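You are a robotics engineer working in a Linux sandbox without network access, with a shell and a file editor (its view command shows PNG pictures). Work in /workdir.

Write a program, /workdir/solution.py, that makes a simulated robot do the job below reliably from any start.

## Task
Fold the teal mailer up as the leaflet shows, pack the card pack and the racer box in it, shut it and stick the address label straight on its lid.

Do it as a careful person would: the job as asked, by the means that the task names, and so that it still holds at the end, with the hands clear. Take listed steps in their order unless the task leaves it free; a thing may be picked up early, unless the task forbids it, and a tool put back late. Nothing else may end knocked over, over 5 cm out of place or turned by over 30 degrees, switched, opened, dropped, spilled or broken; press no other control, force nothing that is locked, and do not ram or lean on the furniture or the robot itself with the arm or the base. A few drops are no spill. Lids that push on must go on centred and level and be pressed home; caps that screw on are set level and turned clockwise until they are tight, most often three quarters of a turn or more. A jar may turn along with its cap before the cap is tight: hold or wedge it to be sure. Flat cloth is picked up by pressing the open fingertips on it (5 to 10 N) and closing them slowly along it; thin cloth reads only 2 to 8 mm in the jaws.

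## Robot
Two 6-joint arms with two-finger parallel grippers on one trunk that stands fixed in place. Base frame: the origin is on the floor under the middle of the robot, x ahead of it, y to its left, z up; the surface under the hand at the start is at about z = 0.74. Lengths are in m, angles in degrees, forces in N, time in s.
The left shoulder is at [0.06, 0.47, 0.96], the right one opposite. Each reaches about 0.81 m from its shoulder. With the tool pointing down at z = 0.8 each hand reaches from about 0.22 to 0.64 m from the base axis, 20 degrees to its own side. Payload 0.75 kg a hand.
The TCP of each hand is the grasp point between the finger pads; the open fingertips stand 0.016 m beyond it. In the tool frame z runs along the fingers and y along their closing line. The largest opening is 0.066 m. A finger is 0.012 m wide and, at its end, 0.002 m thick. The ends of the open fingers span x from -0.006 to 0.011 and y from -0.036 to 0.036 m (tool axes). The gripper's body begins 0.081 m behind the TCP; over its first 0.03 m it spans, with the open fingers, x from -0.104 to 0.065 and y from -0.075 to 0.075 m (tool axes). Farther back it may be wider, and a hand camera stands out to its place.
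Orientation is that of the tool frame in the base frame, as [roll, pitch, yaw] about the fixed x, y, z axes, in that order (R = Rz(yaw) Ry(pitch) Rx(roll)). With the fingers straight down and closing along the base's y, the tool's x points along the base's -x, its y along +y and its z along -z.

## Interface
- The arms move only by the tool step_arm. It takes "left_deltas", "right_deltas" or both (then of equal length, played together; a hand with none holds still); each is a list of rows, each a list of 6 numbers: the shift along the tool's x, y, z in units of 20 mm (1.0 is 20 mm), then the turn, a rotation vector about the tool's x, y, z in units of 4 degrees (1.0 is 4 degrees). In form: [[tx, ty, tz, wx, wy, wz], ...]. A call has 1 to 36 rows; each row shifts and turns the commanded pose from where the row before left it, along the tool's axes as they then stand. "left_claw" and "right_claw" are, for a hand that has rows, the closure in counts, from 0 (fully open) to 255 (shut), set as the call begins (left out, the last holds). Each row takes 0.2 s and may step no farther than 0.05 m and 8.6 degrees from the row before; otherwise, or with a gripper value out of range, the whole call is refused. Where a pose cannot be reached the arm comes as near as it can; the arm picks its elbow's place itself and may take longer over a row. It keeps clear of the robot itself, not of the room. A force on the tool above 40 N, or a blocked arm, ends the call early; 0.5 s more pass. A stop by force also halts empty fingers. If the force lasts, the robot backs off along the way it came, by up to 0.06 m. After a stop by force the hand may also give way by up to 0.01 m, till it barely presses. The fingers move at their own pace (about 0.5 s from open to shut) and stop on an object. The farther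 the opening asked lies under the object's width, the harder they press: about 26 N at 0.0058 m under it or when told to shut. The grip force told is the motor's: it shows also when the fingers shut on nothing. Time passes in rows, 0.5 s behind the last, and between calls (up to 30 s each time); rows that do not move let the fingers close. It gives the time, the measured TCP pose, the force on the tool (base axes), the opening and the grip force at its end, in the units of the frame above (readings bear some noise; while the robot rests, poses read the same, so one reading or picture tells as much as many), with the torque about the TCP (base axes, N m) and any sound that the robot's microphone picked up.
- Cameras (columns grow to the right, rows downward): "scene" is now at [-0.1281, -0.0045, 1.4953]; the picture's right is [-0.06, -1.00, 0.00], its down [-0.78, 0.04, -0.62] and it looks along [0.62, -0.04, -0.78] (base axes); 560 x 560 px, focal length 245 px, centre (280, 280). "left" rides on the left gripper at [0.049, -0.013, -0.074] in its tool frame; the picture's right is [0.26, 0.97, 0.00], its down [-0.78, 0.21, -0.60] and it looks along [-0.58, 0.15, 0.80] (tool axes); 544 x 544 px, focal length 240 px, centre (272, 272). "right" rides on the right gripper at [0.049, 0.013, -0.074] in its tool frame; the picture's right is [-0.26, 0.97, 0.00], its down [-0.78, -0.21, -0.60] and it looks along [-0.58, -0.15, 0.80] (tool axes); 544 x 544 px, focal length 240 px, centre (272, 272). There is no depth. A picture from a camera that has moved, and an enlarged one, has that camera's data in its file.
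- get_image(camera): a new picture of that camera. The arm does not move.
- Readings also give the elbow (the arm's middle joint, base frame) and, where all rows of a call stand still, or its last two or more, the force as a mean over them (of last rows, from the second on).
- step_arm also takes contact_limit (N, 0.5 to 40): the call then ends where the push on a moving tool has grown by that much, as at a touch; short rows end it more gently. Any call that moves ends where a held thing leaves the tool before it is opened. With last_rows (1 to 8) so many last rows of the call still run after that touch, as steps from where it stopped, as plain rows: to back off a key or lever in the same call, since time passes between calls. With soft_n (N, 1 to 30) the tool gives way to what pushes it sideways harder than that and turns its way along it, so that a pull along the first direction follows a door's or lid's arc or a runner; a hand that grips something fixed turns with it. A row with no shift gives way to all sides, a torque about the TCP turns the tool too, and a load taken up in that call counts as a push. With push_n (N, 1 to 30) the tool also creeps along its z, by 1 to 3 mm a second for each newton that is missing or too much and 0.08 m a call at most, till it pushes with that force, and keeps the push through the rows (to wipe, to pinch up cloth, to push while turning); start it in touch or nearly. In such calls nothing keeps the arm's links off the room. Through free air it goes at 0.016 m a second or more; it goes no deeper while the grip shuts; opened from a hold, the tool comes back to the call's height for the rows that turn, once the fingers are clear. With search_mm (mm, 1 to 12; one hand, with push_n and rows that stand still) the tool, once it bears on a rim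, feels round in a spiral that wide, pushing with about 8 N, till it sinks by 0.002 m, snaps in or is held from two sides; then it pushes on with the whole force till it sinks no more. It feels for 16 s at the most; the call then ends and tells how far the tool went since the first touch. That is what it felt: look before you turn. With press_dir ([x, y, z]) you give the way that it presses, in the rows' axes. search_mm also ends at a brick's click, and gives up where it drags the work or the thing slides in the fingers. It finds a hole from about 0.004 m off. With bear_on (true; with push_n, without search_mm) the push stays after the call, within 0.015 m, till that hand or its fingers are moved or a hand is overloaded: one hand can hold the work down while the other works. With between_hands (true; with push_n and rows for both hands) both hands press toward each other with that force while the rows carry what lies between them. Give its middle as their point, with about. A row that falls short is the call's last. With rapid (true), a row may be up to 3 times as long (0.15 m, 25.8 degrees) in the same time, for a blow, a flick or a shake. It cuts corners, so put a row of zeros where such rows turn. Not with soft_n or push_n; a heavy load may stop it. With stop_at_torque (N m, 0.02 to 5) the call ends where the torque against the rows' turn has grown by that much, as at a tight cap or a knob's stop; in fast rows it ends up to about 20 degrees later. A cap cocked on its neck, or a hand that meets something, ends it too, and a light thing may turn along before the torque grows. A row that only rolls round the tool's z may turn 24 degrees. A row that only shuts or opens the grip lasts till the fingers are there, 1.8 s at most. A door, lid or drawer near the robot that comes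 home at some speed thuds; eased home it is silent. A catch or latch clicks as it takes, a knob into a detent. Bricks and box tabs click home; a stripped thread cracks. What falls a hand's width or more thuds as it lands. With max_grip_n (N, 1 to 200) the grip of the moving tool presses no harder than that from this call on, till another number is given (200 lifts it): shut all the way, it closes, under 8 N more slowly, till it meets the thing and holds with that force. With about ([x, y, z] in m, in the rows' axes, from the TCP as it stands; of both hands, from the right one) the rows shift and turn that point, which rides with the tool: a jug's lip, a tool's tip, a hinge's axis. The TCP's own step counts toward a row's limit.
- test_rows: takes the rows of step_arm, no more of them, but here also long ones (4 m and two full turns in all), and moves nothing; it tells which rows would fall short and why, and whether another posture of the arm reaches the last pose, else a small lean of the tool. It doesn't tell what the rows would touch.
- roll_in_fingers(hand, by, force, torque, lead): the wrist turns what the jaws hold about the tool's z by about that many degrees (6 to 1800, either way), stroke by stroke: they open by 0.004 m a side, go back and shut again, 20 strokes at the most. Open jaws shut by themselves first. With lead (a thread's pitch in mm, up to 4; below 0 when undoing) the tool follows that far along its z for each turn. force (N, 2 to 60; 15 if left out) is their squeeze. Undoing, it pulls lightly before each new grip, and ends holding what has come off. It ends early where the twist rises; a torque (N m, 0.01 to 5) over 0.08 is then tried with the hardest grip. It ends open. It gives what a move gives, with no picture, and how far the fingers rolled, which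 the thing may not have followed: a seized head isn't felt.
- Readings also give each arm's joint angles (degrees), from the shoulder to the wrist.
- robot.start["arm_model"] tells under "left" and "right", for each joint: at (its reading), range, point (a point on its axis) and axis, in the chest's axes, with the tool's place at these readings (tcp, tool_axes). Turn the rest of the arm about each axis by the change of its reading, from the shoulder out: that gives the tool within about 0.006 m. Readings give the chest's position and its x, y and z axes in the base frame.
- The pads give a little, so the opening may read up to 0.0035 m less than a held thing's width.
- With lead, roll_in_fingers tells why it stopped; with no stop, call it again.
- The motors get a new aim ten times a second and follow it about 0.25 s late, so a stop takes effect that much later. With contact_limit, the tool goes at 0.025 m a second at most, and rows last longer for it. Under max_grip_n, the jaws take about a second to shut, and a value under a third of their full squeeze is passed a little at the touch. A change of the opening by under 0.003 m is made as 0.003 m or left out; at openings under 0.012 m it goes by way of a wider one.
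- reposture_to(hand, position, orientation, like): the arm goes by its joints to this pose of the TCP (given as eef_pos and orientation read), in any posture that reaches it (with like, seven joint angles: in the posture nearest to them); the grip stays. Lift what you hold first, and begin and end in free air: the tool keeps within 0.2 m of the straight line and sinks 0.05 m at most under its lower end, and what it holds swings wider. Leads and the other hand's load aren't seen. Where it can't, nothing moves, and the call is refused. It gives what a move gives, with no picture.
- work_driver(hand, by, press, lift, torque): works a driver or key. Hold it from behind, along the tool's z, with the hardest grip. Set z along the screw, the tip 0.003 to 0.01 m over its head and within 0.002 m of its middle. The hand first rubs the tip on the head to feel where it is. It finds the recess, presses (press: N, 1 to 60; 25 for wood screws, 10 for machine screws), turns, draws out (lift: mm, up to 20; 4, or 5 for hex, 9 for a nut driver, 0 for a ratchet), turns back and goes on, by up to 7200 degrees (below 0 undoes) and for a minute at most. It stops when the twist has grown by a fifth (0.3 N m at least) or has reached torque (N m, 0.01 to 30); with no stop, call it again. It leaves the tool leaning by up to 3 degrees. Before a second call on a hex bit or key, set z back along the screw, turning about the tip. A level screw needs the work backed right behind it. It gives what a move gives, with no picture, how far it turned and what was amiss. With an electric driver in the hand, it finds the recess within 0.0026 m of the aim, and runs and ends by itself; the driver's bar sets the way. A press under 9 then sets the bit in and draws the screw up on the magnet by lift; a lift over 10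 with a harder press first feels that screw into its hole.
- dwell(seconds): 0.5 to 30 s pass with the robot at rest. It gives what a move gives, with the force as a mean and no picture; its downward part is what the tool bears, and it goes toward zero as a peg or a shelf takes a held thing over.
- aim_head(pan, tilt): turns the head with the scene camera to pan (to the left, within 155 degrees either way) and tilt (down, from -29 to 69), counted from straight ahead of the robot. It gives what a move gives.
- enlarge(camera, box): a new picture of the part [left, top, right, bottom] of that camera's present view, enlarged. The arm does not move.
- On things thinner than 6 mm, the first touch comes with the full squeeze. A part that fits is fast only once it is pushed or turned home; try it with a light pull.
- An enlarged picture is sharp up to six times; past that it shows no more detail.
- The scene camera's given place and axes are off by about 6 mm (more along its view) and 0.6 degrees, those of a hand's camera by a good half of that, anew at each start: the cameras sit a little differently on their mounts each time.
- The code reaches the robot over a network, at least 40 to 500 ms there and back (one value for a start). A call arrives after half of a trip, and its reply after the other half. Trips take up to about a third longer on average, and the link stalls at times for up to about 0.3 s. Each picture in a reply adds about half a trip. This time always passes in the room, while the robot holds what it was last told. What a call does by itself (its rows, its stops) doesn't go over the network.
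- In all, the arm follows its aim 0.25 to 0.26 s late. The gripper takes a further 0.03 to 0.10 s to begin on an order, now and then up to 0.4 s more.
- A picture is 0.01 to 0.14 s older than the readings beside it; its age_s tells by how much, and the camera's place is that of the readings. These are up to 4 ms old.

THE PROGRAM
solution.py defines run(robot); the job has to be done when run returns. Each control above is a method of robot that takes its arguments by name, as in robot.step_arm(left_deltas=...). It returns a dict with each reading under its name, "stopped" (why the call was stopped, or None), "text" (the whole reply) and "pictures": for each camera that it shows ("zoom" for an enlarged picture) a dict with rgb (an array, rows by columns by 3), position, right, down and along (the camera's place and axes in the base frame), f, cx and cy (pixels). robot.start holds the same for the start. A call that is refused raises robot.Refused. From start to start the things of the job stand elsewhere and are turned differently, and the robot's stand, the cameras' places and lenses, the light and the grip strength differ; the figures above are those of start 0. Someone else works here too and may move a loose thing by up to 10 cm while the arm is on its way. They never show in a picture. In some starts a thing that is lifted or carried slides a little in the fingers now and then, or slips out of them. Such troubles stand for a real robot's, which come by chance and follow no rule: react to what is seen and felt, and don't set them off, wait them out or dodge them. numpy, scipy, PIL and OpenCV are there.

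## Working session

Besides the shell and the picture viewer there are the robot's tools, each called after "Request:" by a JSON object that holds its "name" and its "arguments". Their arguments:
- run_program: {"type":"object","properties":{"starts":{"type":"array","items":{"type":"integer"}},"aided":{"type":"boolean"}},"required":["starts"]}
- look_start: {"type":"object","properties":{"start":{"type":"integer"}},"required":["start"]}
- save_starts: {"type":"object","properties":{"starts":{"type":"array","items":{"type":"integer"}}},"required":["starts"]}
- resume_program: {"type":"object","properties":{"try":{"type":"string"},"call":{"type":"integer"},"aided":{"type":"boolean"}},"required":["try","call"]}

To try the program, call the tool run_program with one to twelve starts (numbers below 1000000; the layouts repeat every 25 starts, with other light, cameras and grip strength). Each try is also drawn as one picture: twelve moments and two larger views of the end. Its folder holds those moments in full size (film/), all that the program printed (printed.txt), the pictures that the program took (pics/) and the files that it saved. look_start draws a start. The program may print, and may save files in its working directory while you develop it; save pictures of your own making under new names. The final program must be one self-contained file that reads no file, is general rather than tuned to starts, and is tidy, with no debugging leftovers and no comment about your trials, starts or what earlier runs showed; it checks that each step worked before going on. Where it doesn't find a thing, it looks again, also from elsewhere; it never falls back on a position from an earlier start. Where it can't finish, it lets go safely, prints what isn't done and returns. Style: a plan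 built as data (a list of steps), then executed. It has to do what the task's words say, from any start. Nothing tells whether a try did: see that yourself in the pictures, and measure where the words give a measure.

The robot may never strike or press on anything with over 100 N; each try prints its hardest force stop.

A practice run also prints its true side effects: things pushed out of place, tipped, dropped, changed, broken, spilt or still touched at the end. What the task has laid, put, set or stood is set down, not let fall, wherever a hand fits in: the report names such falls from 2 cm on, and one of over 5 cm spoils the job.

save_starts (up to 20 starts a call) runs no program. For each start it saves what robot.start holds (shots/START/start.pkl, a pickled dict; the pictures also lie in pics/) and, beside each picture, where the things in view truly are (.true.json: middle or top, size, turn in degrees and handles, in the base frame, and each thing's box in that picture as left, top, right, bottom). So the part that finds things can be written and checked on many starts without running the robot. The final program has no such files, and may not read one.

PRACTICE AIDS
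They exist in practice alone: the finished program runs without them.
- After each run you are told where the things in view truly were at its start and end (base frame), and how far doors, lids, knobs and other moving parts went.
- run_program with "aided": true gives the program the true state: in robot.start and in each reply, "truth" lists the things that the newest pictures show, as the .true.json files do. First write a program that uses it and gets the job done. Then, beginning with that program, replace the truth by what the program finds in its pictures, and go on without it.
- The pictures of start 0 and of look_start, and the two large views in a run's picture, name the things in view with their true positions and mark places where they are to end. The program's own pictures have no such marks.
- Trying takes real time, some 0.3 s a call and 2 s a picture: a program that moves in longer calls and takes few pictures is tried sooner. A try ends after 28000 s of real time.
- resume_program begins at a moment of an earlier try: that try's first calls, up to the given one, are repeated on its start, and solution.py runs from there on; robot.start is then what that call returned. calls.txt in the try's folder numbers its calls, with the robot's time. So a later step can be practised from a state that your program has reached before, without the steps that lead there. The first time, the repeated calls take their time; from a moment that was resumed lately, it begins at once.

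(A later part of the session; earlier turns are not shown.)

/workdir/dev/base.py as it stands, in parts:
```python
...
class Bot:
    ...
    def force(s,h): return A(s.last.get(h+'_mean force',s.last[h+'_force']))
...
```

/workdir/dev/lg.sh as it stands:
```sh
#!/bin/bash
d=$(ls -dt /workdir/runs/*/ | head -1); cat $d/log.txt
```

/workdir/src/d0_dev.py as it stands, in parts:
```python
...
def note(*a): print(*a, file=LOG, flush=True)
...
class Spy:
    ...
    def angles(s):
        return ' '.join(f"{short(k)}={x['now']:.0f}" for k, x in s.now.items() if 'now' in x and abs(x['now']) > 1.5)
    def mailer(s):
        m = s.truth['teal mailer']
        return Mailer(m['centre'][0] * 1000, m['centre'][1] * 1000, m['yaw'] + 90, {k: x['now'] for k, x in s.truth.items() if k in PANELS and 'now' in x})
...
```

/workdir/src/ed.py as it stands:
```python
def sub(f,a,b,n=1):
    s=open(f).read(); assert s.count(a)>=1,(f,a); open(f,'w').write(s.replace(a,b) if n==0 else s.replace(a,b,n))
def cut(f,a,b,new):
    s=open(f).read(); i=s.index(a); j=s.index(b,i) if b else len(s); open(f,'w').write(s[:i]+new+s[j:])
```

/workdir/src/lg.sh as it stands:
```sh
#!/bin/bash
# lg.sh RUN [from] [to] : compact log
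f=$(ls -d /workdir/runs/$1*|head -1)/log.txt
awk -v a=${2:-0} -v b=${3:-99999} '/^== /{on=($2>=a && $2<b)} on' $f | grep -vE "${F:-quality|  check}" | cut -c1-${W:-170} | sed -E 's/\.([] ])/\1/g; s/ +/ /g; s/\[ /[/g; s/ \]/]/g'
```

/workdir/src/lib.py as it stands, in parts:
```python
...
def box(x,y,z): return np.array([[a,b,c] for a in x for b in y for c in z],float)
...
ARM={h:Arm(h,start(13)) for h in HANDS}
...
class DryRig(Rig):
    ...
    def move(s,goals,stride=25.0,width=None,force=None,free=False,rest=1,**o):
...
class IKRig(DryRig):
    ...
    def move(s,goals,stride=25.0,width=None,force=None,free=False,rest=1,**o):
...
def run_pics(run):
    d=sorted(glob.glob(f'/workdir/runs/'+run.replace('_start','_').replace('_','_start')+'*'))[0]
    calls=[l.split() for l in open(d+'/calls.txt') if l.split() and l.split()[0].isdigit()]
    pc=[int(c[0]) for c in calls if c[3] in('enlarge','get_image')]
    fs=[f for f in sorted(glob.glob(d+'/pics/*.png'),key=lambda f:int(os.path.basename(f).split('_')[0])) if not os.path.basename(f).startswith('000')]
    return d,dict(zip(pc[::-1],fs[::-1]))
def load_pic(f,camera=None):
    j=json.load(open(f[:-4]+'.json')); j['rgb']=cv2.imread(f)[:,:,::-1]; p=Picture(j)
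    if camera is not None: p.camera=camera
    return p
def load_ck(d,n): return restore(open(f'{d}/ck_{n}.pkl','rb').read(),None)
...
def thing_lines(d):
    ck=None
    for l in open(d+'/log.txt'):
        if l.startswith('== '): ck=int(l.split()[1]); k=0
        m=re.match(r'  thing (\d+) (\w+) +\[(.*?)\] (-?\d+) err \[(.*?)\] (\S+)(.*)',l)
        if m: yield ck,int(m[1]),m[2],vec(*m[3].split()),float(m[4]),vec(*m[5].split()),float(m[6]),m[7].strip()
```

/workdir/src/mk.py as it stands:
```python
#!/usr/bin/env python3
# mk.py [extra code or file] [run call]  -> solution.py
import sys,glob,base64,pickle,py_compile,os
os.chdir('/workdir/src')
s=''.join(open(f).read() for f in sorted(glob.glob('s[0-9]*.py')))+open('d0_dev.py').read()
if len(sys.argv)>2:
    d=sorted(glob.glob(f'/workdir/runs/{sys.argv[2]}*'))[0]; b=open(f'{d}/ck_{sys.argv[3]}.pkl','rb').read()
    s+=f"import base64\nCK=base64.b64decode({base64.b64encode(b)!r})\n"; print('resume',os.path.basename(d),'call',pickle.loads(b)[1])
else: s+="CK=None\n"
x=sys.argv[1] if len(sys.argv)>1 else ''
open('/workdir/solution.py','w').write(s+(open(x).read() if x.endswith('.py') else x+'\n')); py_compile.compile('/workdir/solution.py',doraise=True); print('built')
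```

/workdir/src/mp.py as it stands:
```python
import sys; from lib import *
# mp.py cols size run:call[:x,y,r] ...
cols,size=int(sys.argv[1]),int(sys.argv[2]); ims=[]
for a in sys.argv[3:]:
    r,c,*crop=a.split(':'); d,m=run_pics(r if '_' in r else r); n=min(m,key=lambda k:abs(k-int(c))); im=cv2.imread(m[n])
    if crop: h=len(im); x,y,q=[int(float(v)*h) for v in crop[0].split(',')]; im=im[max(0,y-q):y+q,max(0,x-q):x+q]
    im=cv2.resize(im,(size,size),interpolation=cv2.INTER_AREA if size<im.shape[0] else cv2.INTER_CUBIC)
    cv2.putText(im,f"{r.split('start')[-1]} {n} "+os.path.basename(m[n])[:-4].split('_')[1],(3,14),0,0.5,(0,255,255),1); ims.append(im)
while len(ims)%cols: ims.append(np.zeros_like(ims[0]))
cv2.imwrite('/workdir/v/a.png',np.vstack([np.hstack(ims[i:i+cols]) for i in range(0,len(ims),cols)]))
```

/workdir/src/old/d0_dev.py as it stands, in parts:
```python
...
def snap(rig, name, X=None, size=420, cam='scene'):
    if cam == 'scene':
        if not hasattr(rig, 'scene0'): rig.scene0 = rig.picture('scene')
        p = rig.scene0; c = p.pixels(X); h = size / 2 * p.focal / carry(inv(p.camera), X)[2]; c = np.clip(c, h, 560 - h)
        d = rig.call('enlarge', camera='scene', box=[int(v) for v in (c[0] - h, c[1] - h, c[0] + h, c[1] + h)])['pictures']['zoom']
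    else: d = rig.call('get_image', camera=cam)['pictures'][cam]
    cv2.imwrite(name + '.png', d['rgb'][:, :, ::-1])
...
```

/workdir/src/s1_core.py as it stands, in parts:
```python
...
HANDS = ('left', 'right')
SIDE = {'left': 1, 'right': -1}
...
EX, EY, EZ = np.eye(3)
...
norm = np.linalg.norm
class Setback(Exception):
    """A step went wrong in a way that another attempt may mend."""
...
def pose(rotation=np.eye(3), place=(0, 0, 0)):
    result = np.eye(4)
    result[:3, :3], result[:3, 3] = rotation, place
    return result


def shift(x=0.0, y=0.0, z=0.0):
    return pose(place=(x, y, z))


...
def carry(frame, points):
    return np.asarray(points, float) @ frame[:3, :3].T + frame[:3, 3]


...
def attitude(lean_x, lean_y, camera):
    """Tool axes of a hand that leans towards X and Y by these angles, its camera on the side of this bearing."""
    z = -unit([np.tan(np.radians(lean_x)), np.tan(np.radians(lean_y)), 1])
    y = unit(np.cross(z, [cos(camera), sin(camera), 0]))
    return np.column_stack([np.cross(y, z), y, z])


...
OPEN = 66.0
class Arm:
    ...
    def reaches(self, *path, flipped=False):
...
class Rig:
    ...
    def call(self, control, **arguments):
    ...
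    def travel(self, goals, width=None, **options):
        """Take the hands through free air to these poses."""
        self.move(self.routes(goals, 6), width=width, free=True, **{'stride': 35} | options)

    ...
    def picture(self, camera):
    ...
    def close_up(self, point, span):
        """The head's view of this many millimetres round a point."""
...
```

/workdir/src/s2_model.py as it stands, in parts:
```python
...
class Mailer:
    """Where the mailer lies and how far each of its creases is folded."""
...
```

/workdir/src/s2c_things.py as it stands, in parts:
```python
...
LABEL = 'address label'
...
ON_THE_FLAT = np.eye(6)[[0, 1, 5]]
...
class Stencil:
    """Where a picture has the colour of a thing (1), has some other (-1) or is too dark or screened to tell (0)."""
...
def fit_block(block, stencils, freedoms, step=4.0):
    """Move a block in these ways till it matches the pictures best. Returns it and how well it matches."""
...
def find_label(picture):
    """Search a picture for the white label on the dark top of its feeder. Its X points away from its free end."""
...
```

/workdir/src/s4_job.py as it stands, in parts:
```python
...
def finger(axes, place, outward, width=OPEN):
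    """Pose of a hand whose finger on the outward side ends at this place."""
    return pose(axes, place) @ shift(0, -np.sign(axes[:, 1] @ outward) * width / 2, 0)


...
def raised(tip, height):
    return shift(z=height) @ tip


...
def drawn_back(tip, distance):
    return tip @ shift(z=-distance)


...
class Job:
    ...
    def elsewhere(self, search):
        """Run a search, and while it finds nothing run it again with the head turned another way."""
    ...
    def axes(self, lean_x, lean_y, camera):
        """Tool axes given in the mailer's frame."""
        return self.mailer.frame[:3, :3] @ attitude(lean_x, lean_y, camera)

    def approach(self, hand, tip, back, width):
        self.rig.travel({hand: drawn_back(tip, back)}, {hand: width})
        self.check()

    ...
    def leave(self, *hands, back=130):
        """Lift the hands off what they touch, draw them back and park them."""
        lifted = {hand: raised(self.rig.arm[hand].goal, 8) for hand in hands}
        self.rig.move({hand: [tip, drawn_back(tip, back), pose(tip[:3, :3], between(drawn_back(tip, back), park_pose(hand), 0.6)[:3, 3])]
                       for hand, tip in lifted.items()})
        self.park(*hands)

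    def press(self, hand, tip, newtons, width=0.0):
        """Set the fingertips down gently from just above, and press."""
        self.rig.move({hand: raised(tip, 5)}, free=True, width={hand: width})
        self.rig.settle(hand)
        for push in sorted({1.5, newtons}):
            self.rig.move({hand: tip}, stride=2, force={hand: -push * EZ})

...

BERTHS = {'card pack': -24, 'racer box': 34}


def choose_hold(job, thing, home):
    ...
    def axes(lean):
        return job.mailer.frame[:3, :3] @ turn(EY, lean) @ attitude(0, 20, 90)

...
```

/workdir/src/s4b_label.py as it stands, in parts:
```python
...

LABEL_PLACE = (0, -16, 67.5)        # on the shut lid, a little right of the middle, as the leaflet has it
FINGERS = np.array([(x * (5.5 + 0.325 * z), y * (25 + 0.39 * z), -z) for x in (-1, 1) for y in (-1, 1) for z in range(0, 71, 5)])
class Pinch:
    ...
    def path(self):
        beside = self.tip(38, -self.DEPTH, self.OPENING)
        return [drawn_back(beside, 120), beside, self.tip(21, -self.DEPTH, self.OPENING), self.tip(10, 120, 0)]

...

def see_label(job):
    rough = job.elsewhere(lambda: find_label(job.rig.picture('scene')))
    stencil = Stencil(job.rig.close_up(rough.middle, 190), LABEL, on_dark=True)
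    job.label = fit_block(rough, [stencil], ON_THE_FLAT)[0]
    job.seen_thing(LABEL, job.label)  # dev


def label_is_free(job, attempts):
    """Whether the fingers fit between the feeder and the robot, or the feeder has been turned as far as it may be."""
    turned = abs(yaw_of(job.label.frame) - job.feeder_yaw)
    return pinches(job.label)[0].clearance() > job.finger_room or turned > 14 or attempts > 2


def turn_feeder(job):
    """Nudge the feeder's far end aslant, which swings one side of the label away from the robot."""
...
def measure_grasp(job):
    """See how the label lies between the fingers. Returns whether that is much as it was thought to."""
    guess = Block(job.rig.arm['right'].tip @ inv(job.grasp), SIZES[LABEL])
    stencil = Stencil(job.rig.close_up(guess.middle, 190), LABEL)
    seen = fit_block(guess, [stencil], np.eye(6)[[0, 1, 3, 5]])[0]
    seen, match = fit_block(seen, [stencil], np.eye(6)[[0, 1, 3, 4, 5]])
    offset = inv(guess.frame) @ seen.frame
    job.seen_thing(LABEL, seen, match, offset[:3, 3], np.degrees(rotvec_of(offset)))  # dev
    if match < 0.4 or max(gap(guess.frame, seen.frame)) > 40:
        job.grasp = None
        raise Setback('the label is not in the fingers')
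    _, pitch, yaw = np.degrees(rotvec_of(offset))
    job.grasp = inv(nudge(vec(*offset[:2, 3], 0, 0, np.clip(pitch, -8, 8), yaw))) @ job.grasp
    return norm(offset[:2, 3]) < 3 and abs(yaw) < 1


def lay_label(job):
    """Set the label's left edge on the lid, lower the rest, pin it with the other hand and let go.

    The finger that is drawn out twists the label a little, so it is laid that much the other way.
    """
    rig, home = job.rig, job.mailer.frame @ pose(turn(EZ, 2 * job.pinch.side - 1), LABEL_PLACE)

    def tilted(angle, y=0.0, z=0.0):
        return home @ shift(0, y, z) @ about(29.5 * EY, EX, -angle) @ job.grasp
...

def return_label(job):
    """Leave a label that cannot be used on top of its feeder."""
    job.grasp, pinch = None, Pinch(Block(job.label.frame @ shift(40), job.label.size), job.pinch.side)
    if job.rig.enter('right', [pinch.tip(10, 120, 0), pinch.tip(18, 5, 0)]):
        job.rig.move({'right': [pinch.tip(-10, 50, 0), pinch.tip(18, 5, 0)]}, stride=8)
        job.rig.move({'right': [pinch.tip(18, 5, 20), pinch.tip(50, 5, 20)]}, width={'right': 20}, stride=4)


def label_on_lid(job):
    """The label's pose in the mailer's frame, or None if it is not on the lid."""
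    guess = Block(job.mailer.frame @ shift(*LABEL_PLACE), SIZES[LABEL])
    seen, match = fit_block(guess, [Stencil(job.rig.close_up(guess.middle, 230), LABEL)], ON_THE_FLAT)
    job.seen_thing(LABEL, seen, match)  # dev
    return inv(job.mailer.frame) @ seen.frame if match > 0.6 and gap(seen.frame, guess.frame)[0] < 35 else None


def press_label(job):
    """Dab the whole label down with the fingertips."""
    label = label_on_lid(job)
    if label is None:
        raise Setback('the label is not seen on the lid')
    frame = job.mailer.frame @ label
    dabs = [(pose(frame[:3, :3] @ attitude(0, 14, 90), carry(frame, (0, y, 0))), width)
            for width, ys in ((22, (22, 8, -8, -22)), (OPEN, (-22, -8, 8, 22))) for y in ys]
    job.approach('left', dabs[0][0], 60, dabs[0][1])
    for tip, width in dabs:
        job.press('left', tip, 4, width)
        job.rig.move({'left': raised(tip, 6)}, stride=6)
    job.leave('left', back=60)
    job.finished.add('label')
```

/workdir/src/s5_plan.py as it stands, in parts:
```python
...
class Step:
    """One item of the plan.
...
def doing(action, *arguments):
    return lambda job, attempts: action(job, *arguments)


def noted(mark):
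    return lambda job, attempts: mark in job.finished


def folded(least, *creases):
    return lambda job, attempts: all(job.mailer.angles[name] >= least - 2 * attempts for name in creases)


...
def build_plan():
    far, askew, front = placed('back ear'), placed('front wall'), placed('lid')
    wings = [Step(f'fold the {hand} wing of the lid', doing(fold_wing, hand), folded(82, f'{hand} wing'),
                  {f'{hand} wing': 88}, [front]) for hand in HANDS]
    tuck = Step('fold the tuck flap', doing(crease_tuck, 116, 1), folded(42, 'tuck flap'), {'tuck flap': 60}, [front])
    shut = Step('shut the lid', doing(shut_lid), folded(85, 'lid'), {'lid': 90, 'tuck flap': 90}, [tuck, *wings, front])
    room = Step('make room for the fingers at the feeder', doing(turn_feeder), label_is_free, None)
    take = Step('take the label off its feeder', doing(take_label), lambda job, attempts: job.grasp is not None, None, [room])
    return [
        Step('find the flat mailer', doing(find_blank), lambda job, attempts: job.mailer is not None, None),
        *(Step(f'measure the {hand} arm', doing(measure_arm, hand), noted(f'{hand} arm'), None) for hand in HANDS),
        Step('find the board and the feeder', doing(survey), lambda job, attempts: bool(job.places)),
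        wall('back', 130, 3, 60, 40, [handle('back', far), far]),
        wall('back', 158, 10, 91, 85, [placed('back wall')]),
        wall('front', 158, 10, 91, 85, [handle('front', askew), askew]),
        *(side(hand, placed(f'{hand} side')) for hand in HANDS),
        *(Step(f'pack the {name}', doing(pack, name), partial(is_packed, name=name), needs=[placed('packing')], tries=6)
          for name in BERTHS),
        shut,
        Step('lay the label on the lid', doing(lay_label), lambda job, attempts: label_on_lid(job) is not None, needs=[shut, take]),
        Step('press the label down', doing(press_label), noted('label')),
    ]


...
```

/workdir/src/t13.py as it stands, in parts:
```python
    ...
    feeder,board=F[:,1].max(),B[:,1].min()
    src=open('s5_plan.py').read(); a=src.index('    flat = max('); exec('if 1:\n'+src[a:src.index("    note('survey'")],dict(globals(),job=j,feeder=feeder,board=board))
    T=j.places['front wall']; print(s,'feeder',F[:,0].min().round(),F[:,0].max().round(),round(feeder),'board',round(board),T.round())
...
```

```bash
cd /workdir/src; cat s2c_things.py; cat > t14.py <<'EOF'
from lib import *
for d in sorted(glob.glob('/workdir/runs/09[01]*')):
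    run=os.path.basename(d); _,m=run_pics(run); out=[]; last=None
    for ck,n,name,p,yaw,err,ey,more in thing_lines(d):
        if name=='addre' and more=='' and n-1 in m and 'scene' in m[n-1]:
            if ck==last: continue
            last=ck
            job=load_ck(d,ck); head=job.rig.head
            sc=load_pic(m[n-1]); sc.camera=sc.camera@head; z=load_pic(m[n],sc.camera)
            rough=find_label(sc); seen,match=fit_block(rough,[Stencil(z,LABEL,on_dark=True)],ON_THE_FLAT)
            out.append(f'{match:.2f}'+('!' if norm(err[:2])>15 else ''))
    print(run,*out,flush=True)
EOF
OMP_NUM_THREADS=1 timeout 550 python3 t14.py
```

```text
# ---------------------------------------------------------------- the goods and the label

LABEL = 'address label'
SIZES = {'card pack': (90, 56, 18), 'racer box': (95, 40, 22), LABEL: (83, 59, 0)}
HUES = {'card pack': (6, 31), 'racer box': (42, 64)}
FEEDER_TOP, BOARD = 75.0, 9.0
STAND = (178.0, 833.0)              # how far forwards and how far up the robot's own base plate reaches
ON_THE_FLAT = np.eye(6)[[0, 1, 5]]


def outline_of(points):
    """The convex outline of points, seen from above."""
    return cv2.convexHull(np.float32(points[:, :2]))[:, 0]


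class Block:
    """A box-shaped thing. Its frame lies in the middle of its underside, with X along its length."""

    def __init__(self, frame, size):
        self.frame, self.size = frame, vec(*size)

    @property
    def middle(self):
        return carry(self.frame, (0, 0, self.size[2] / 2))

    def corners(self, margin=0.0):
        signs = np.array(list(itertools.product((-1, 1), (-1, 1), (0, 1))))
        return carry(self.frame, signs * (*(self.size[:2] / 2 + margin), self.size[2]))

    def resting(self, level, camera):
        """The block that lies at this level and looks much the same from this camera."""
        ray = self.middle - camera[:3, 3]
        return Block(shift(*ray * (TABLE + level - self.frame[2, 3]) / ray[2]) @ self.frame, self.size)


class Stencil:
    """Where a picture has the colour of a thing (1), has some other (-1) or is too dark or screened to tell (0)."""

    def __init__(self, picture, name, screen=None, on_dark=False):
        self.picture = picture
        hue, strength, value = picture.hsv
        if name == LABEL:
            own = (strength < 0.3) & (value > 0.8 * np.percentile(value[strength < 0.3], 99.5))
        else:
            own = (HUES[name][0] < hue) & (hue < HUES[name][1]) & (strength > 0.66) & (value > 0.5 * picture.dim)
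        eye, rays = picture.camera[:3, 3], picture.rays(np.argwhere(own[::4, ::4] | True)[:, ::-1] * 4.0 + 2)
        hidden = eye[0] + rays[:, 0] * (STAND[1] - eye[2]) / np.minimum(rays[:, 2], -0.05) < STAND[0] + 5
        if screen is not None:
            hidden |= eye[2] + rays[:, 2] * np.minimum(screen.depth(eye, rays), 1e4) > TABLE + 26
        hidden = cv2.resize(hidden.reshape(own[::4, ::4].shape).astype(np.uint8), own.shape[::-1])
        other = ((value > picture.dim) | (picture.tint > 0.25) | on_dark) & (hidden == 0)
        closed = cv2.morphologyEx(own.astype(np.uint8), cv2.MORPH_CLOSE, np.ones((3, 3)))
        contours = cv2.findContours(closed, cv2.RETR_EXTERNAL, cv2.CHAIN_APPROX_SIMPLE)[0]
        self.patches = [cv2.convexHull(contour)[:, 0] for contour in contours if cv2.contourArea(contour) > 20]
        for patch in self.patches if name != LABEL else []:
            cv2.fillConvexPoly(closed, patch, 1)
        own = binary_fill_holes(closed)
        self.all, self.own = (np.pad(np.cumsum(layer, 1), ((0, 0), (1, 0))) for layer in (np.where(own, 1.0, -1.0 * other), 1.0 * own))

    def within(self, sums, points):
        """The total of a layer, given by its running sums, over the patch of the picture that these points span."""
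        hull = cv2.convexHull(self.picture.pixels(points).astype(np.float32))[:, 0]
        sides = np.roll(hull, -1, 0) - hull
        x, y = np.moveaxis(hull + sides * np.linspace(0.0125, 0.9875, 40)[:, None, None], 2, 0)
        return map_coordinates(sums, [y - 0.5, np.clip(x, 0, len(sums))], order=1).mean(0) @ sides[:, 1]

    def match(self, block):
        """The better the colour fills the block's outline, and its top above all, and the less it spills, the higher."""
        corners = block.corners()
        if carry(inv(self.picture.camera), corners)[:, 2].min() < 15:
            return 0.0
        spill = self.within(self.own, block.corners(4)) - self.within(self.own, corners)
        return (self.within(self.all, corners) + self.within(self.all, corners[1::2])) / 2 - spill

    def area(self, block):
        corners = np.clip(self.picture.pixels(block.corners()), 0, len(self.all))
        return cv2.contourArea(cv2.convexHull(corners.astype(np.float32)))

    def guesses(self, size, level):
        """Blocks of this size, lying at this level, that would explain one patch each."""
        eye = self.picture.camera[:3, 3]
        for patch in self.patches:
            rays = self.picture.rays(patch + 0.5)
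            spots = eye + rays * (TABLE + level + 0.7 * size[2] - eye[2]) / np.minimum(rays[:, 2:], -0.05)
            (x, y), sides, angle = cv2.minAreaRect(spots[:, :2].astype(np.float32))
            if 0.45 < max(sides) / size[0] < 1.6 and 0.4 < min(sides) / (size[1] + size[2] / 2) < 1.7 and 150 < x < 750:
                for yaw in (angle, angle + 90):
                    yield Block(on_table(x, y, wrap(yaw, 180), level), size)

    def red_share(self, block):
        hue, strength, _ = self.picture.hsv
        mask = np.zeros(hue.shape, np.uint8)
        cv2.fillConvexPoly(mask, cv2.convexHull(self.picture.pixels(block.corners()).astype(np.int32)), 1)
        return (mask * (np.abs(wrap(hue)) < 20) * (strength > 0.6)).sum() / (mask.sum() + 1)


def fit_block(block, stencils, freedoms, step=4.0):
    """Move a block in these ways till it matches the pictures best. Returns it and how well it matches."""
    def varied(x):
        return Block(block.frame @ nudge(x @ freedoms), block.size)

    area = 1 + sum(stencil.area(block) for stencil in stencils)
    x = np.zeros(len(freedoms))
    for size in (step, step / 4):
        result = minimize(lambda x: -sum(stencil.match(varied(x)) for stencil in stencils) / area, x, method='Nelder-Mead',
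                          options={'initial_simplex': x + np.vstack([0 * x, size * np.eye(len(x))]), 'xatol': 0.1, 'fatol': 1})
        x = result.x
    return varied(x), -result.fun * area / (1 + sum(stencil.area(varied(x)) for stencil in stencils))


def fit_edges(block, picture, freedoms, reaches):
    """Move a block this far in these ways till its edges lie where a picture's colour changes, in shade and glare too.

    Returns the block and how much of its outline is seen.
    """
    layers = np.log(cv2.GaussianBlur(picture.rgb, (0, 0), 1.2) + 12).transpose(2, 0, 1)

    def varied(x):
        return Block(block.frame @ nudge(x @ freedoms), block.size)

    def contrast(x):
        pixels = picture.pixels(varied(x).corners())
        rims = (pixels[[1, 3, 7, 5]], cv2.convexHull(np.float32(pixels))[:, 0])
        starts, sides = np.vstack(rims), np.vstack([np.roll(rim, -1, 0) - rim for rim in rims])
        lengths = norm(sides, axis=1)
        points = starts + sides * np.linspace(0.04, 0.96, 16)[:, None, None]
        line = points + sides[:, ::-1] * (1, -1) / lengths[:, None] * vec(-4.5, -1.5, 1.5, 4.5)[:, None, None, None]
        steps = np.diff([picture.sample(layer, line) for layer in layers], axis=1)
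        change = np.nan_to_num(norm(steps[:, 1], axis=0) - norm(steps[:, 0] + steps[:, 2], axis=0) / 2).clip(0)
        return np.average((change / (change + 0.08)).mean(0), weights=lengths ** 0.5)

    def cost(x):
        return 0.02 * norm(x / reaches) - contrast(x)

    grid = itertools.product(*(np.arange(-reach, reach + 0.1, 2) for reach in reaches))
    results = [minimize(cost, x, method='Nelder-Mead', options={'initial_simplex': x + np.eye(4)[:, 1:], 'xatol': 0.1})
               for x in sorted(map(np.array, grid), key=cost)[:4]]
    best = min(results, key=lambda result: result.fun).x
    return varied(best), contrast(best)


def find_goods(name, pictures, mailer):
    """Search pictures, the head's first, for one of the goods, which may lie flat or on its side.

    It is taken to rest on what is under it unless the pictures speak against that.
    """
    length, width, height = SIZES[name]
    stencils = [Stencil(picture, name, mailer) for picture in pictures]
    best, most = None, 0.25
    for shape, level in ((SIZES[name], BOARD), ((length, height, width), 0)):
        for guess in [guess for stencil in stencils for guess in stencil.guesses(shape, level)]:
            block, match = fit_block(guess, stencils, np.eye(6)[[0, 1, 2, 5]])
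            likely = 1 if level else 0.7
            likely *= 1 if name != 'racer box' or stencils[0].red_share(block) > 0.04 else 0.3 if level else 0.5
            if match * likely > most and -8 < block.frame[2, 3] - TABLE < 75:
                best, most = (block, match), match * likely
    if best is None:
        raise Setback(f'the {name} is not in view')
    block, match = best
    level = CARD if mailer.holds(block.middle) else BOARD if block.frame[2, 3] > TABLE + 4 else 0
    rested, still = fit_block(block.resting(level, pictures[0].camera), stencils, ON_THE_FLAT, 2)
    return rested if still > 0.9 * match else block


def feeder_corners(label):
    return carry(label.frame, [(-17.5, 59, 0), (-17.5, -59, 0), (101, -59, 0), (101, 59, 0)])


def find_label(picture):
    """Search a picture for the white label on the dark top of its feeder. Its X points away from its free end."""
    cell, size = 3.0, 81
    x, y = np.meshgrid(np.arange(30, 690, cell), np.arange(-800, 300, cell), indexing='ij')
    spots = picture.pixels(np.stack([x, y, np.full_like(x, TABLE + FEEDER_TOP)], -1))
    light = np.nan_to_num(Picture.sample(picture.rgb.min(2), spots), nan=picture.dim) / picture.dim
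    light = cv2.morphologyEx(np.minimum(light, 2.5).astype(np.float32), cv2.MORPH_CLOSE, np.ones((3, 3)))
    light[np.nan_to_num(Picture.sample(picture.hsv[1], spots)) > 0.55] = 1
    best, most = None, 0.7
    for yaw in range(-90, 91, 6):
        label, shape = Block(on_table(0, 0, yaw), SIZES[LABEL]), np.zeros((size, size), np.float32)
        for corners, sign in ((feeder_corners(label), -1), (label.corners(), 1)):
            cv2.fillConvexPoly(shape, cv2.convexHull(np.round(corners[:, 1::-1] / cell + size // 2).astype(np.int32)), sign)
        shape /= np.where(shape > 0, (shape > 0).sum(), (shape < 0).sum())
        score = cv2.matchTemplate(light, shape, cv2.TM_CCORR)
        i, j = np.unravel_index(score.argmax(), score.shape)
        if score[i, j] > most:
            best, most = Block(on_table(x[i + size // 2, 0], y[0, j + size // 2], yaw, FEEDER_TOP), SIZES[LABEL]), score[i, j]
    if best is None:
        raise Setback('the label is not in view')
    return best


def find_board(picture):
    """The outline on the table of the tan board that the goods lie on."""
    cell = 4.0
    x, y = np.meshgrid(np.arange(150, 750, cell), np.arange(-100, 800, cell), indexing='ij')
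    hue, strength, _ = picture.hsv
    tan = ((22 < hue) & (hue < 48) & (0.3 < strength) & (strength < 0.62)).astype(np.float32)
    tan = Picture.sample(tan, picture.pixels(np.stack([x, y, np.full_like(x, TABLE + BOARD)], -1)), 0) > 0.5
    tan = cv2.morphologyEx(tan.astype(np.uint8), cv2.MORPH_OPEN, np.ones((3, 3)))
    patches, sizes = cv2.connectedComponentsWithStats(cv2.morphologyEx(tan, cv2.MORPH_CLOSE, np.ones((5, 5))))[1:3]
    board = (patches > 0) & (sizes[patches, cv2.CC_STAT_AREA] * cell ** 2 > 4000)
    if not board.any():
        raise Setback('the board is not in view')
    return outline_of(np.column_stack([x[board], y[board]]))
090_start36 0.98 0.98
090_start40 1.00 0.99 0.99
090_start42 0.99 0.99
090_start43 0.99 0.99
090_start45 0.98 0.98
090_start46 0.98 0.98
090_start48 0.98 0.98
090_start49 0.98
090_start50 0.98 0.98
090_start52 0.99 0.99
090_start53 0.99 0.99 0.98
090_start58 0.95 0.94 0.97 0.98 0.97
091_start36 0.98 0.98
091_start49 0.99 0.99
091_start51 0.98 0.98
091_start54 0.99 0.99
091_start55 0.82 0.94 0.67! 0.84! 0.85!
091_start56 0.99 0.99
091_start57 0.99 0.99
091_start60 0.98 0.98
091_start62 0.98 0.99
091_start64 0.99 0.99
091_start69 0.98 0.98
091_start72 0.98 0.99
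```

```bash
cd /workdir/src; cat > /tmp/e.py <<'EOF'
from ed import *
f='s4b_label.py'
cut(f,'def see_label','def label_is_free','''def see_label(job):
    def search():
        rough = find_label(job.rig.picture('scene'))
        if job.label is not None and norm(rough.middle - job.label.middle) > 130:
            raise Setback('the label is not on its feeder')
        return rough

    rough = job.elsewhere(search)
    stencil = Stencil(job.rig.close_up(rough.middle, 190), LABEL, on_dark=True)
    job.label = fit_block(rough, [stencil], ON_THE_FLAT)[0]
    job.seen_thing(LABEL, job.label)  # dev


''')
cut(f,'''    job.grasp = None
    thumb =''','def return_label','''    job.grasp = None
    job.finished.add('label laid')
    thumb = pose(job.axes(0, 27, 90), carry(home, (0, 19, 1)))
    opened = finger(low[:3, :3], low[:3, 3], -EZ, 14)
    try:
        rig.travel({'left': drawn_back(thumb, 70)}, {'left': 50})
        job.press('left', thumb, 7, 50)
    finally:
        rig.move({'right': opened}, width={'right': 14}, rest=3)
        rig.move({'right': [shift(*(up * EZ - out * home[:3, 1])) @ opened for out, up in ((30, 0), (80, 15))]}, stride=4)
    job.snap('right')  # dev
    job.leave('right', 'left', back=60)


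''')
cut(f,'def press_label',None,'''def press_label(job):
    """Dab the whole label down with the fingertips."""
    label = label_on_lid(job)
    if label is None:
        job.finished.discard('lid')
        raise Setback('the label is not seen on the lid')
    frame, hand = job.mailer.frame @ label, job.nearer_hand()
    dabs = [(dabbing(frame, y, hand), width) for width, ys in ((22, (22, 8, -8, -22)), (OPEN, (-22, -8, 8, 22))) for y in ys]
    job.approach(hand, dabs[0][0], 60, dabs[0][1])
    for tip, width in dabs:
        job.press(hand, tip, 4, width)
        job.rig.move({hand: raised(tip, 6)}, stride=6)
    job.leave(hand, back=60)
    job.finished.add('label pressed')
''')
sub(f,"LABEL_PLACE = (0, -16, 67.5)        #","LABEL_PLACE = (0, -16, LID_TOP)     #")
f='s4_job.py'
sub(f,"BERTHS = {'card pack': -24, 'racer box': 34}\n","BERTHS = {'card pack': -24, 'racer box': 34}\nLID_TOP = 67.5\n")
sub(f,'''    def approach(self''','''    def nearer_hand(self):
        return 'left' if self.mailer.place[1] > -20 else 'right'

    def approach(self''')
open(f,'a').write('''

def dabbing(frame, y, hand):
    """Pose of a hand with its fingertips before and behind this place on the Y axis of a frame."""
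    return frame @ pose(attitude(0, 14 * SIDE[hand], 90 * SIDE[hand]), (0, y, 0))


def press_lid(job):
    """Push the lid home, in case it has come up with its flaps still in the box."""
    hand = job.nearer_hand()
    tip = dabbing(job.mailer.frame @ shift(z=LID_TOP), 0, hand)
    job.approach(hand, tip, 70, OPEN)
    job.rig.move({hand: raised(tip, 5)}, stride=8)
    job.press(hand, tip, 10, OPEN)
    job.rig.call('dwell', seconds=3)
    job.say(hand, 'floor', EZ)  # dev
    job.leave(hand, back=60)
    job.finished.add('lid')
''')
f='s5_plan.py'
sub(f,'''    shut = Step('shut the lid', doing(shut_lid), folded(85, 'lid'), {'lid': 90, 'tuck flap': 90}, [tuck, *wings, front])
''','''    shut = Step('shut the lid', doing(shut_lid), lambda job, attempts: job.mailer.angles['lid'] > 68,
                {'lid': 90, 'tuck flap': 90}, [tuck, *wings, front])
    home = Step('press the lid home', doing(press_lid),
                lambda job, attempts: 'lid' in job.finished and job.mailer.angles['lid'] > 82, {'lid': 90}, [shut])
''')
sub(f,'''        shut,
        Step('lay the label on the lid', doing(lay_label), lambda job, attempts: label_on_lid(job) is not None, needs=[shut, take]),
        Step('press the label down', doing(press_label), noted('label')),
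''','''        shut,
        Step('lay the label on the lid', doing(lay_label), noted('label laid'), needs=[shut, take]),
        home,
        Step('press the label down', doing(press_label), noted('label pressed'), needs=[home]),
''')
EOF
PYTHONPATH=. python3 /tmp/e.py; cat > t15.py <<'EOF'
from lib import *
for x in (300,392,490):
    print(x,[ (y,[ARM[h].reaches(drawn_back(dabbing(Mailer(x,y,0).frame@shift(z=67),0,h),70),dabbing(Mailer(x,y,0).frame@shift(z=67),-38*SIDE[h],h))*1 for h in HANDS]) for y in (-160,-80,-19,20,120)])
EOF
python3 t15.py; sed -n 118,160p s4b_label.py
```

```text
300 [(-160, [0, 1]), (-80, [1, 1]), (-19, [1, 1]), (20, [1, 1]), (120, [1, 0])]
392 [(-160, [0, 1]), (-80, [0, 1]), (-19, [1, 1]), (20, [1, 1]), (120, [1, 0])]
490 [(-160, [0, 1]), (-80, [0, 1]), (-19, [0, 0]), (20, [0, 0]), (120, [1, 0])]
        raise Setback('the label is not in the fingers')
    _, pitch, yaw = np.degrees(rotvec_of(offset))
    job.grasp = inv(nudge(vec(*offset[:2, 3], 0, 0, np.clip(pitch, -8, 8), yaw))) @ job.grasp
    return norm(offset[:2, 3]) < 3 and abs(yaw) < 1


def lay_label(job):
    """Set the label's left edge on the lid, lower the rest, pin it with the other hand and let go.

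    The finger that is drawn out twists the label a little, so it is laid that much the other way.
    """
    rig, home = job.rig, job.mailer.frame @ pose(turn(EZ, 2 * job.pinch.side - 1), LABEL_PLACE)

    def tilted(angle, y=0.0, z=0.0):
        return home @ shift(0, y, z) @ about(29.5 * EY, EX, -angle) @ job.grasp

    if not rig.enter('right', [tilted(35, z=120), tilted(20, y=-15, z=70), tilted(35), tilted(30, y=-35, z=-14)]):
        raise Setback('the lid is out of reach')
    for _ in range(4):
        rig.move({'right': tilted(20, y=-15, z=70)}, free=True)
        rig.settle('right')
        if measure_grasp(job):
            break
    job.check()
    rig.move({'right': tilted(35, z=10)}, free=True)
    rig.settle('right')
    low = tilted(30, y=-3.5, z=-14)
    rig.move({'right': [tilted(35), low]}, stride=3)
    job.snap('right')  # dev
    job.grasp = None
    job.finished.add('label laid')
    thumb = pose(job.axes(0, 27, 90), carry(home, (0, 19, 1)))
    opened = finger(low[:3, :3], low[:3, 3], -EZ, 14)
    try:
        rig.travel({'left': drawn_back(thumb, 70)}, {'left': 50})
        job.press('left', thumb, 7, 50)
    finally:
        rig.move({'right': opened}, width={'right': 14}, rest=3)
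        rig.move({'right': [shift(*(up * EZ - out * home[:3, 1])) @ opened for out, up in ((30, 0), (80, 15))]}, stride=4)
    job.snap('right')  # dev
    job.leave('right', 'left', back=60)
```

```bash
cd /workdir/src; for d in /workdir/runs/0[6-9]*; do [ -f $d/log.txt ] && awk -v n=$(basename $d) '/^== /{s=$0; sub(/^== [0-9]+ t[0-9]+ r[0-9]+ /,"",s)} /jump/{ if (s !~ /slide|pack the|roll the|fold the (back|front) wall/) print n, s, "|", $0} /has been moved/{if ($0 !~ /label/) print n, s, "|", $0}' $d/log.txt; done | cut -c1-150 | sed -E 's/ +/ /g' | head -50
```

```text
080_start13 pack the card pack #0.0 | SETBACK the mailer has been moved
080_start13 pack the card pack #0.25 | SETBACK the mailer has been moved
080_start13 pack the card pack #0.5 | SETBACK the mailer has been moved
080_start13 pack the card pack #0.75 | SETBACK the mailer has been moved
080_start13 pack the card pack #1.0 | SETBACK the mailer has been moved
080_start13 pack the card pack #1.25 | SETBACK the mailer has been moved
080_start13 pack the card pack #1.5 | SETBACK the mailer has been moved
080_start13 pack the card pack #1.75 | SETBACK the mailer has been moved
080_start13 pack the card pack #2.0 | SETBACK the mailer has been moved
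080_start13 pack the card pack #2.25 | SETBACK the mailer has been moved
080_start13 pack the card pack #2.5 | SETBACK the mailer has been moved
080_start13 pack the card pack #2.75 | SETBACK the mailer has been moved
080_start13 pack the card pack #3.0 | SETBACK the mailer has been moved
080_start13 pack the card pack #3.25 | SETBACK the mailer has been moved
080_start13 pack the card pack #3.5 | SETBACK the mailer has been moved
080_start13 pack the card pack #3.75 | SETBACK the mailer has been moved
080_start13 pack the card pack #4.0 | SETBACK the mailer has been moved
080_start13 pack the card pack #4.25 | SETBACK the mailer has been moved
080_start13 pack the card pack #4.5 | SETBACK the mailer has been moved
080_start13 pack the card pack #4.75 | SETBACK the mailer has been moved
080_start13 pack the card pack #5.0 | SETBACK the mailer has been moved
080_start13 pack the card pack #5.25 | SETBACK the mailer has been moved
080_start13 pack the card pack #5.5 | SETBACK the mailer has been moved
080_start13 pack the card pack #5.75 | SETBACK the mailer has been moved
081_start13 pack the card pack #0.0 | SETBACK the mailer has been moved
084_start26 pack the card pack #0.0 | SETBACK the card pack has been moved
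084_start26 pack the card pack #0.25 | SETBACK the card pack has been moved
084_start26 pack the card pack #0.5 | SETBACK the card pack has been moved
084_start26 pack the card pack #0.75 | SETBACK the card pack has been moved
084_start30 pack the racer box #0.0 | SETBACK the racer box has been moved
084_start31 pack the racer box #0.0 | SETBACK the racer box has been moved
084_start31 pack the racer box #0.25 | SETBACK the racer box has been moved
084_start31 pack the racer box #0.5 | SETBACK the racer box has been moved
084_start44 pack the racer box #0.0 | SETBACK the racer box has been moved
084_start44 pack the racer box #0.25 | SETBACK the racer box has been moved
084_start44 pack the racer box #0.5 | SETBACK the racer box has been moved
085_start37 pack the card pack #0.0 | SETBACK the card pack has been moved
090_start36 pack the card pack #0.0 | SETBACK the card pack has been moved
090_start45 pack the card pack #0.0 | SETBACK the card pack has been moved
091_start55 lay the label on the lid #0.0 | jump 855 teal mailer [ 45. -161. 0.] -9 tilt 0
091_start55 lay the label on the lid #0.0 | jump 856 card pack [ 34. -166. 0.] -6 tilt 0
```

```bash
cd /workdir/src; cat > /tmp/x.py <<'EOF'
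SNAP[0]=True; MOST[0]=3
_r=restore
def restore(b,r):
    j=_r(b,r); j.finished.add('label laid'); return j
EOF
python3 mk.py /tmp/x.py 091_start55 858
```

```text
resume 091_start55 call 858
built
```

Request:
{"name": "resume_program", "arguments": {"try": "091_start55", "call": 857, "aided": true}}

```text
start 55: the program ran to its end; ended at 1530 s after 58 calls; force stops 3, the hardest at 49 N; side effects: none; picture: runs/093_start55/film.png
truly, at the start (base frame, m): teal mailer middle [0.348, -0.025, 0.741], turned -57.0 degrees; card pack middle [0.404, 0.353, 0.758], turned 23.0 degrees; teal mailer inside top [0.352, -0.023, 0.743], turned -57.0 degrees; racer box middle [0.36, 0.475, 0.76], turned 16.0 degrees; address label middle [0.227, -0.384, 0.815], turned -113.0 degrees; label feeder middle [0.265, -0.4, 0.777], turned -113.0 degrees; teal mailer left back ear middle [0.359, 0.119, 0.741], turned to 0.0 degrees (shut 90.0, open 0.0); teal mailer left lid wing middle [0.438, 0.161, 0.741], turned to 0.0 degrees (shut 90.0, open 0.0); teal mailer left inner wall middle [0.24, 0.14, 0.741], turned to 0.0 degrees (shut 90.0, open 0.0); teal mailer left wall top middle [0.26, 0.11, 0.741], turned to 0.0 degrees (shut 90.0, open 0.0); teal mailer left outer wall middle [0.279, 0.081, 0.741], turned to -0.0 degrees (shut 90.0, open 0.0); order board middle [0.38, 0.419, 0.744], turned 20.0 degrees; red t-shirt middle [0.653, -0.541, 0.772], its own corners (two of the hem, then the upper outer ends) [[0.574, -0.545, 0.741], [0.646, -0.537, 0.741], [0.702, -0.639, 0.741], [0.598, -0.464, 0.741]], the middle of its top edge [0.737, -0.564, 0.745], 20% lying open; teal mailer lid middle [0.496, 0.072, 0.741], turned to -0.0 degrees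 (shut 90.0, open 0.0); teal mailer back wall middle [0.423, 0.024, 0.741], turned to -0.0 degrees (shut 90.0, open 0.0); teal mailer left front ear middle [0.212, 0.023, 0.741], turned to -0.0 degrees (shut 90.0, open 0.0)
truly, at the end (base frame, m): teal mailer middle [0.464, -0.119, 0.741], turned -104.0 degrees; card pack middle [0.453, -0.147, 0.752], turned -100.0 degrees; teal mailer inside top [0.468, -0.12, 0.743], turned -104.0 degrees; racer box middle [0.468, -0.078, 0.754], turned -12.0 degrees; address label middle [0.466, -0.136, 0.817], turned 75.0 degrees; teal mailer right wall top middle [0.443, -0.207, 0.807], turned to 88.9 degrees (shut 90.0, open 0.0); teal mailer right lid wing middle [0.444, -0.199, 0.792], turned to 88.9 degrees (shut 90.0, open 0.0); teal mailer right outer wall middle [0.442, -0.21, 0.774], turned to 89.6 degrees (shut 90.0, open 0.0); teal mailer right inner wall middle [0.444, -0.203, 0.775], turned to 90.5 degrees (shut 90.0, open 0.0); label feeder middle [0.265, -0.4, 0.777], turned -113.0 degrees; teal mailer lid middle [0.468, -0.12, 0.815], turned to 81.9 degrees (shut 90.0, open 0.0); order board middle [0.38, 0.419, 0.744], turned 20.0 degrees; teal mailer tuck flap middle [0.414, -0.106, 0.795], turned to 96.0 degrees (shut 90.0, open 0.0); teal mailer front wall middle [0.409, -0.105, 0.774], turned to 89.2 degrees (shut 90.0, open 0.0); teal mailer back wall middle [0.52, -0.133, 0.774], turned to 89.0 degrees (shut 90.0, open 0.0); teal mailer left wall top middle [0.486, -0.031, 0.806], turned to 90.6 degrees (shut 90.0, open 0.0)
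truly, parts that move: teal mailer left back ear turns from 90 (shut) to 0 (open) degrees: 0 at the start, 0 to 0 on the way, 0 at the end; teal mailer left lid wing turns from 90 (shut) to 0 (open) degrees: 0 at the start, 0 to 89.5 on the way, 89.4 at the end; teal mailer left inner wall turns from 90 (shut) to 0 (open) degrees: 0 at the start, 0 to 88.8 on the way, 88.8 at the end; teal mailer left wall top turns from 90 (shut) to 0 (open) degrees: 0 at the start, 0 to 90.6 on the way, 90.6 at the end; teal mailer left outer wall turns from 90 (shut) to 0 (open) degrees: -0 at the start, -0 to 89.6 on the way, 89.6 at the end; teal mailer lid turns from 90 (shut) to 0 (open) degrees: -0 at the start, -0 to 91.5 on the way, 81.9 at the end; teal mailer back wall turns from 90 (shut) to 0 (open) degrees: -0 at the start, -0 to 91.2 on the way, 89 at the end; teal mailer left front ear turns from 90 (shut) to 0 (open) degrees: -0 at the start, -0 to -0 on the way, -0 at the end
press the lid home: a move was stopped: stopped in row 2 (right hand): the force on the tool passed its limit at 49 N (the readings are from after the stop); the commanded pose is now the measured one
press the lid home: a move was stopped: stopped in row 4 (right hand): the force on the tool passed its limit at 42 N (the readings are from after the stop); the commanded pose is now the measured one
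press the lid home: a move was stopped: stopped in row 2 (right hand): the force on the tool passed its limit at 47 N (the readings are from after the stop); the commanded pose is now the measured one
```

```bash
cd /workdir/src; F="quality" W=230 ./lg.sh 093 ; python3 - <<'EOF'
from lib import *
d,m=run_pics('093_55'); print({k:os.path.basename(v) for k,v in m.items()})
EOF
python3 mp.py 3 520 093_55:860 093_55:867 093_55:869 093_55:890 093_55:913 093_55:915
```

```text
== 858 t1454 r71 press the lid home #0.0
 check 0.1 0.2 81 81
STOP 867 stopped in row 2 (right hand): the force on the tool passed its limit at 49 N (the readings are from after the
trouble {'right': (array([37., 30., 91., 13., 47., -47]), (np.float64(49.91921661488168), np.float64(6.046435890013603)))}
SETBACK a move was stopped: stopped in row 2 (right hand): the force on the tool passed its limit at 49 N (the readings are from after the stop); the commanded pose is now the measured one
look 877 [448 -140 -11] [5 1 1] l=87/82 tf=89/96 low=90 lw=90 row=88 rw=90
== 877 t1477 r100 press the lid home #1.0
 check 0.1 0.0 81 81
STOP 885 stopped in row 4 (right hand): the force on the tool passed its limit at 42 N (the readings are from after the
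trouble {'right': (array([37., 31., 89., 12., 47., -45]), (np.float64(36.212512076946645), np.float64(3.9575651080308307)))}
SETBACK a move was stopped: stopped in row 4 (right hand): the force on the tool passed its limit at 42 N (the readings are from after the stop); the commanded pose is now the measured one
 jump 894 racer box [60 -139 0] -9 tilt 0
look 895 [459 -129 -12] [6 1 -0] l=82 tf=91/96 low=90 lw=90 row=88 rw=90
== 895 t1502 r129 press the lid home #2.0
 check 0.1 0.1 84 84
 jump 898 teal mailer [11 11 0] -2 tilt 0
 jump 898 racer box [12 11 0] -1 tilt 0
STOP 904 stopped in row 2 (right hand): the force on the tool passed its limit at 47 N (the readings are from after the
trouble {'right': (array([38., 34., 85., 12., 49., -43]), (np.float64(56.98203509755507), np.float64(6.9070989574187625)))}
SETBACK a move was stopped: stopped in row 2 (right hand): the force on the tool passed its limit at 47 N (the readings are from after the stop); the commanded pose is now the measured one
look 914 [470 -118 -14] [6 1 0] l=81 tf=91/96 low=89 lw=90 row=89 rw=90
GAVE UP dev limit
{913: '976_right.png', 912: '975_left.png', 911: '974_zoom.png', 896: '959_zoom.png', 894: '957_right.png', 893: '956_left.png', 892: '955_zoom.png', 878: '940_zoom.png', 876: '938_right.png', 875: '937_left.png', 874: '936_zoom.png', 859: '921_zoom.png', 857: '919_right.png'}
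```

View /workdir/v/a.png

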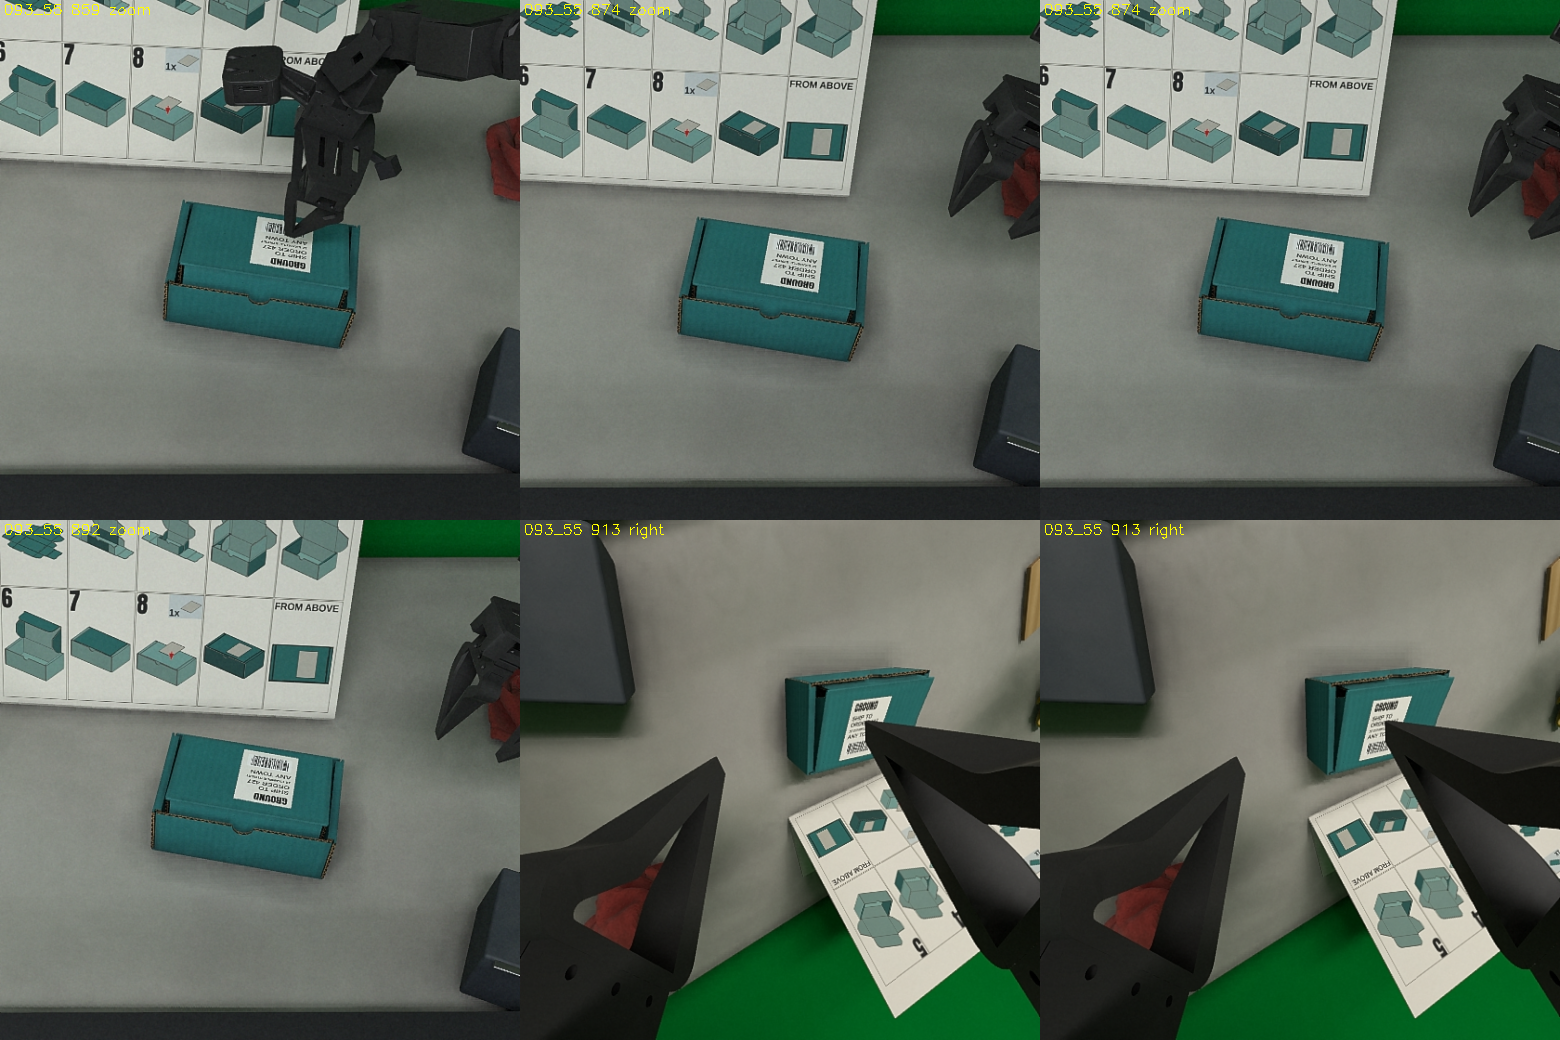

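```bash
cd /workdir/src; cat > /tmp/e.py <<'EOF'
from ed import *
f='s4_job.py'
cut(f,'def press_lid',None,'''def press_lid(job):
    """Push the lid home, in case it has come up with its flaps still in the box. It is not forced."""
    rig, hand = job.rig, job.nearer_hand()
    tip = dabbing(job.mailer.frame @ shift(z=LID_TOP), 0, hand)
    job.approach(hand, tip, 70, OPEN)
    for height in range(25, 4, -4):
        rig.move({hand: raised(tip, height)}, stride=8)
        note('  lid', height, (rig.arm[hand].tip - tip)[2, 3].round(1), rig.arm[hand].force.round())  # dev
        if (rig.arm[hand].tip - tip)[2, 3] > height + 6:
            raise Setback('the lid does not give')
    job.press(hand, tip, 10, OPEN)
    rig.call('dwell', seconds=3)
    job.say(hand, 'floor', EZ)  # dev
    job.leave(hand, back=60)
    job.finished.add('lid')
''')
EOF
PYTHONPATH=. python3 /tmp/e.py; python3 mk.py /tmp/x.py 091_start55 858
```

```text
resume 091_start55 call 858
built
```

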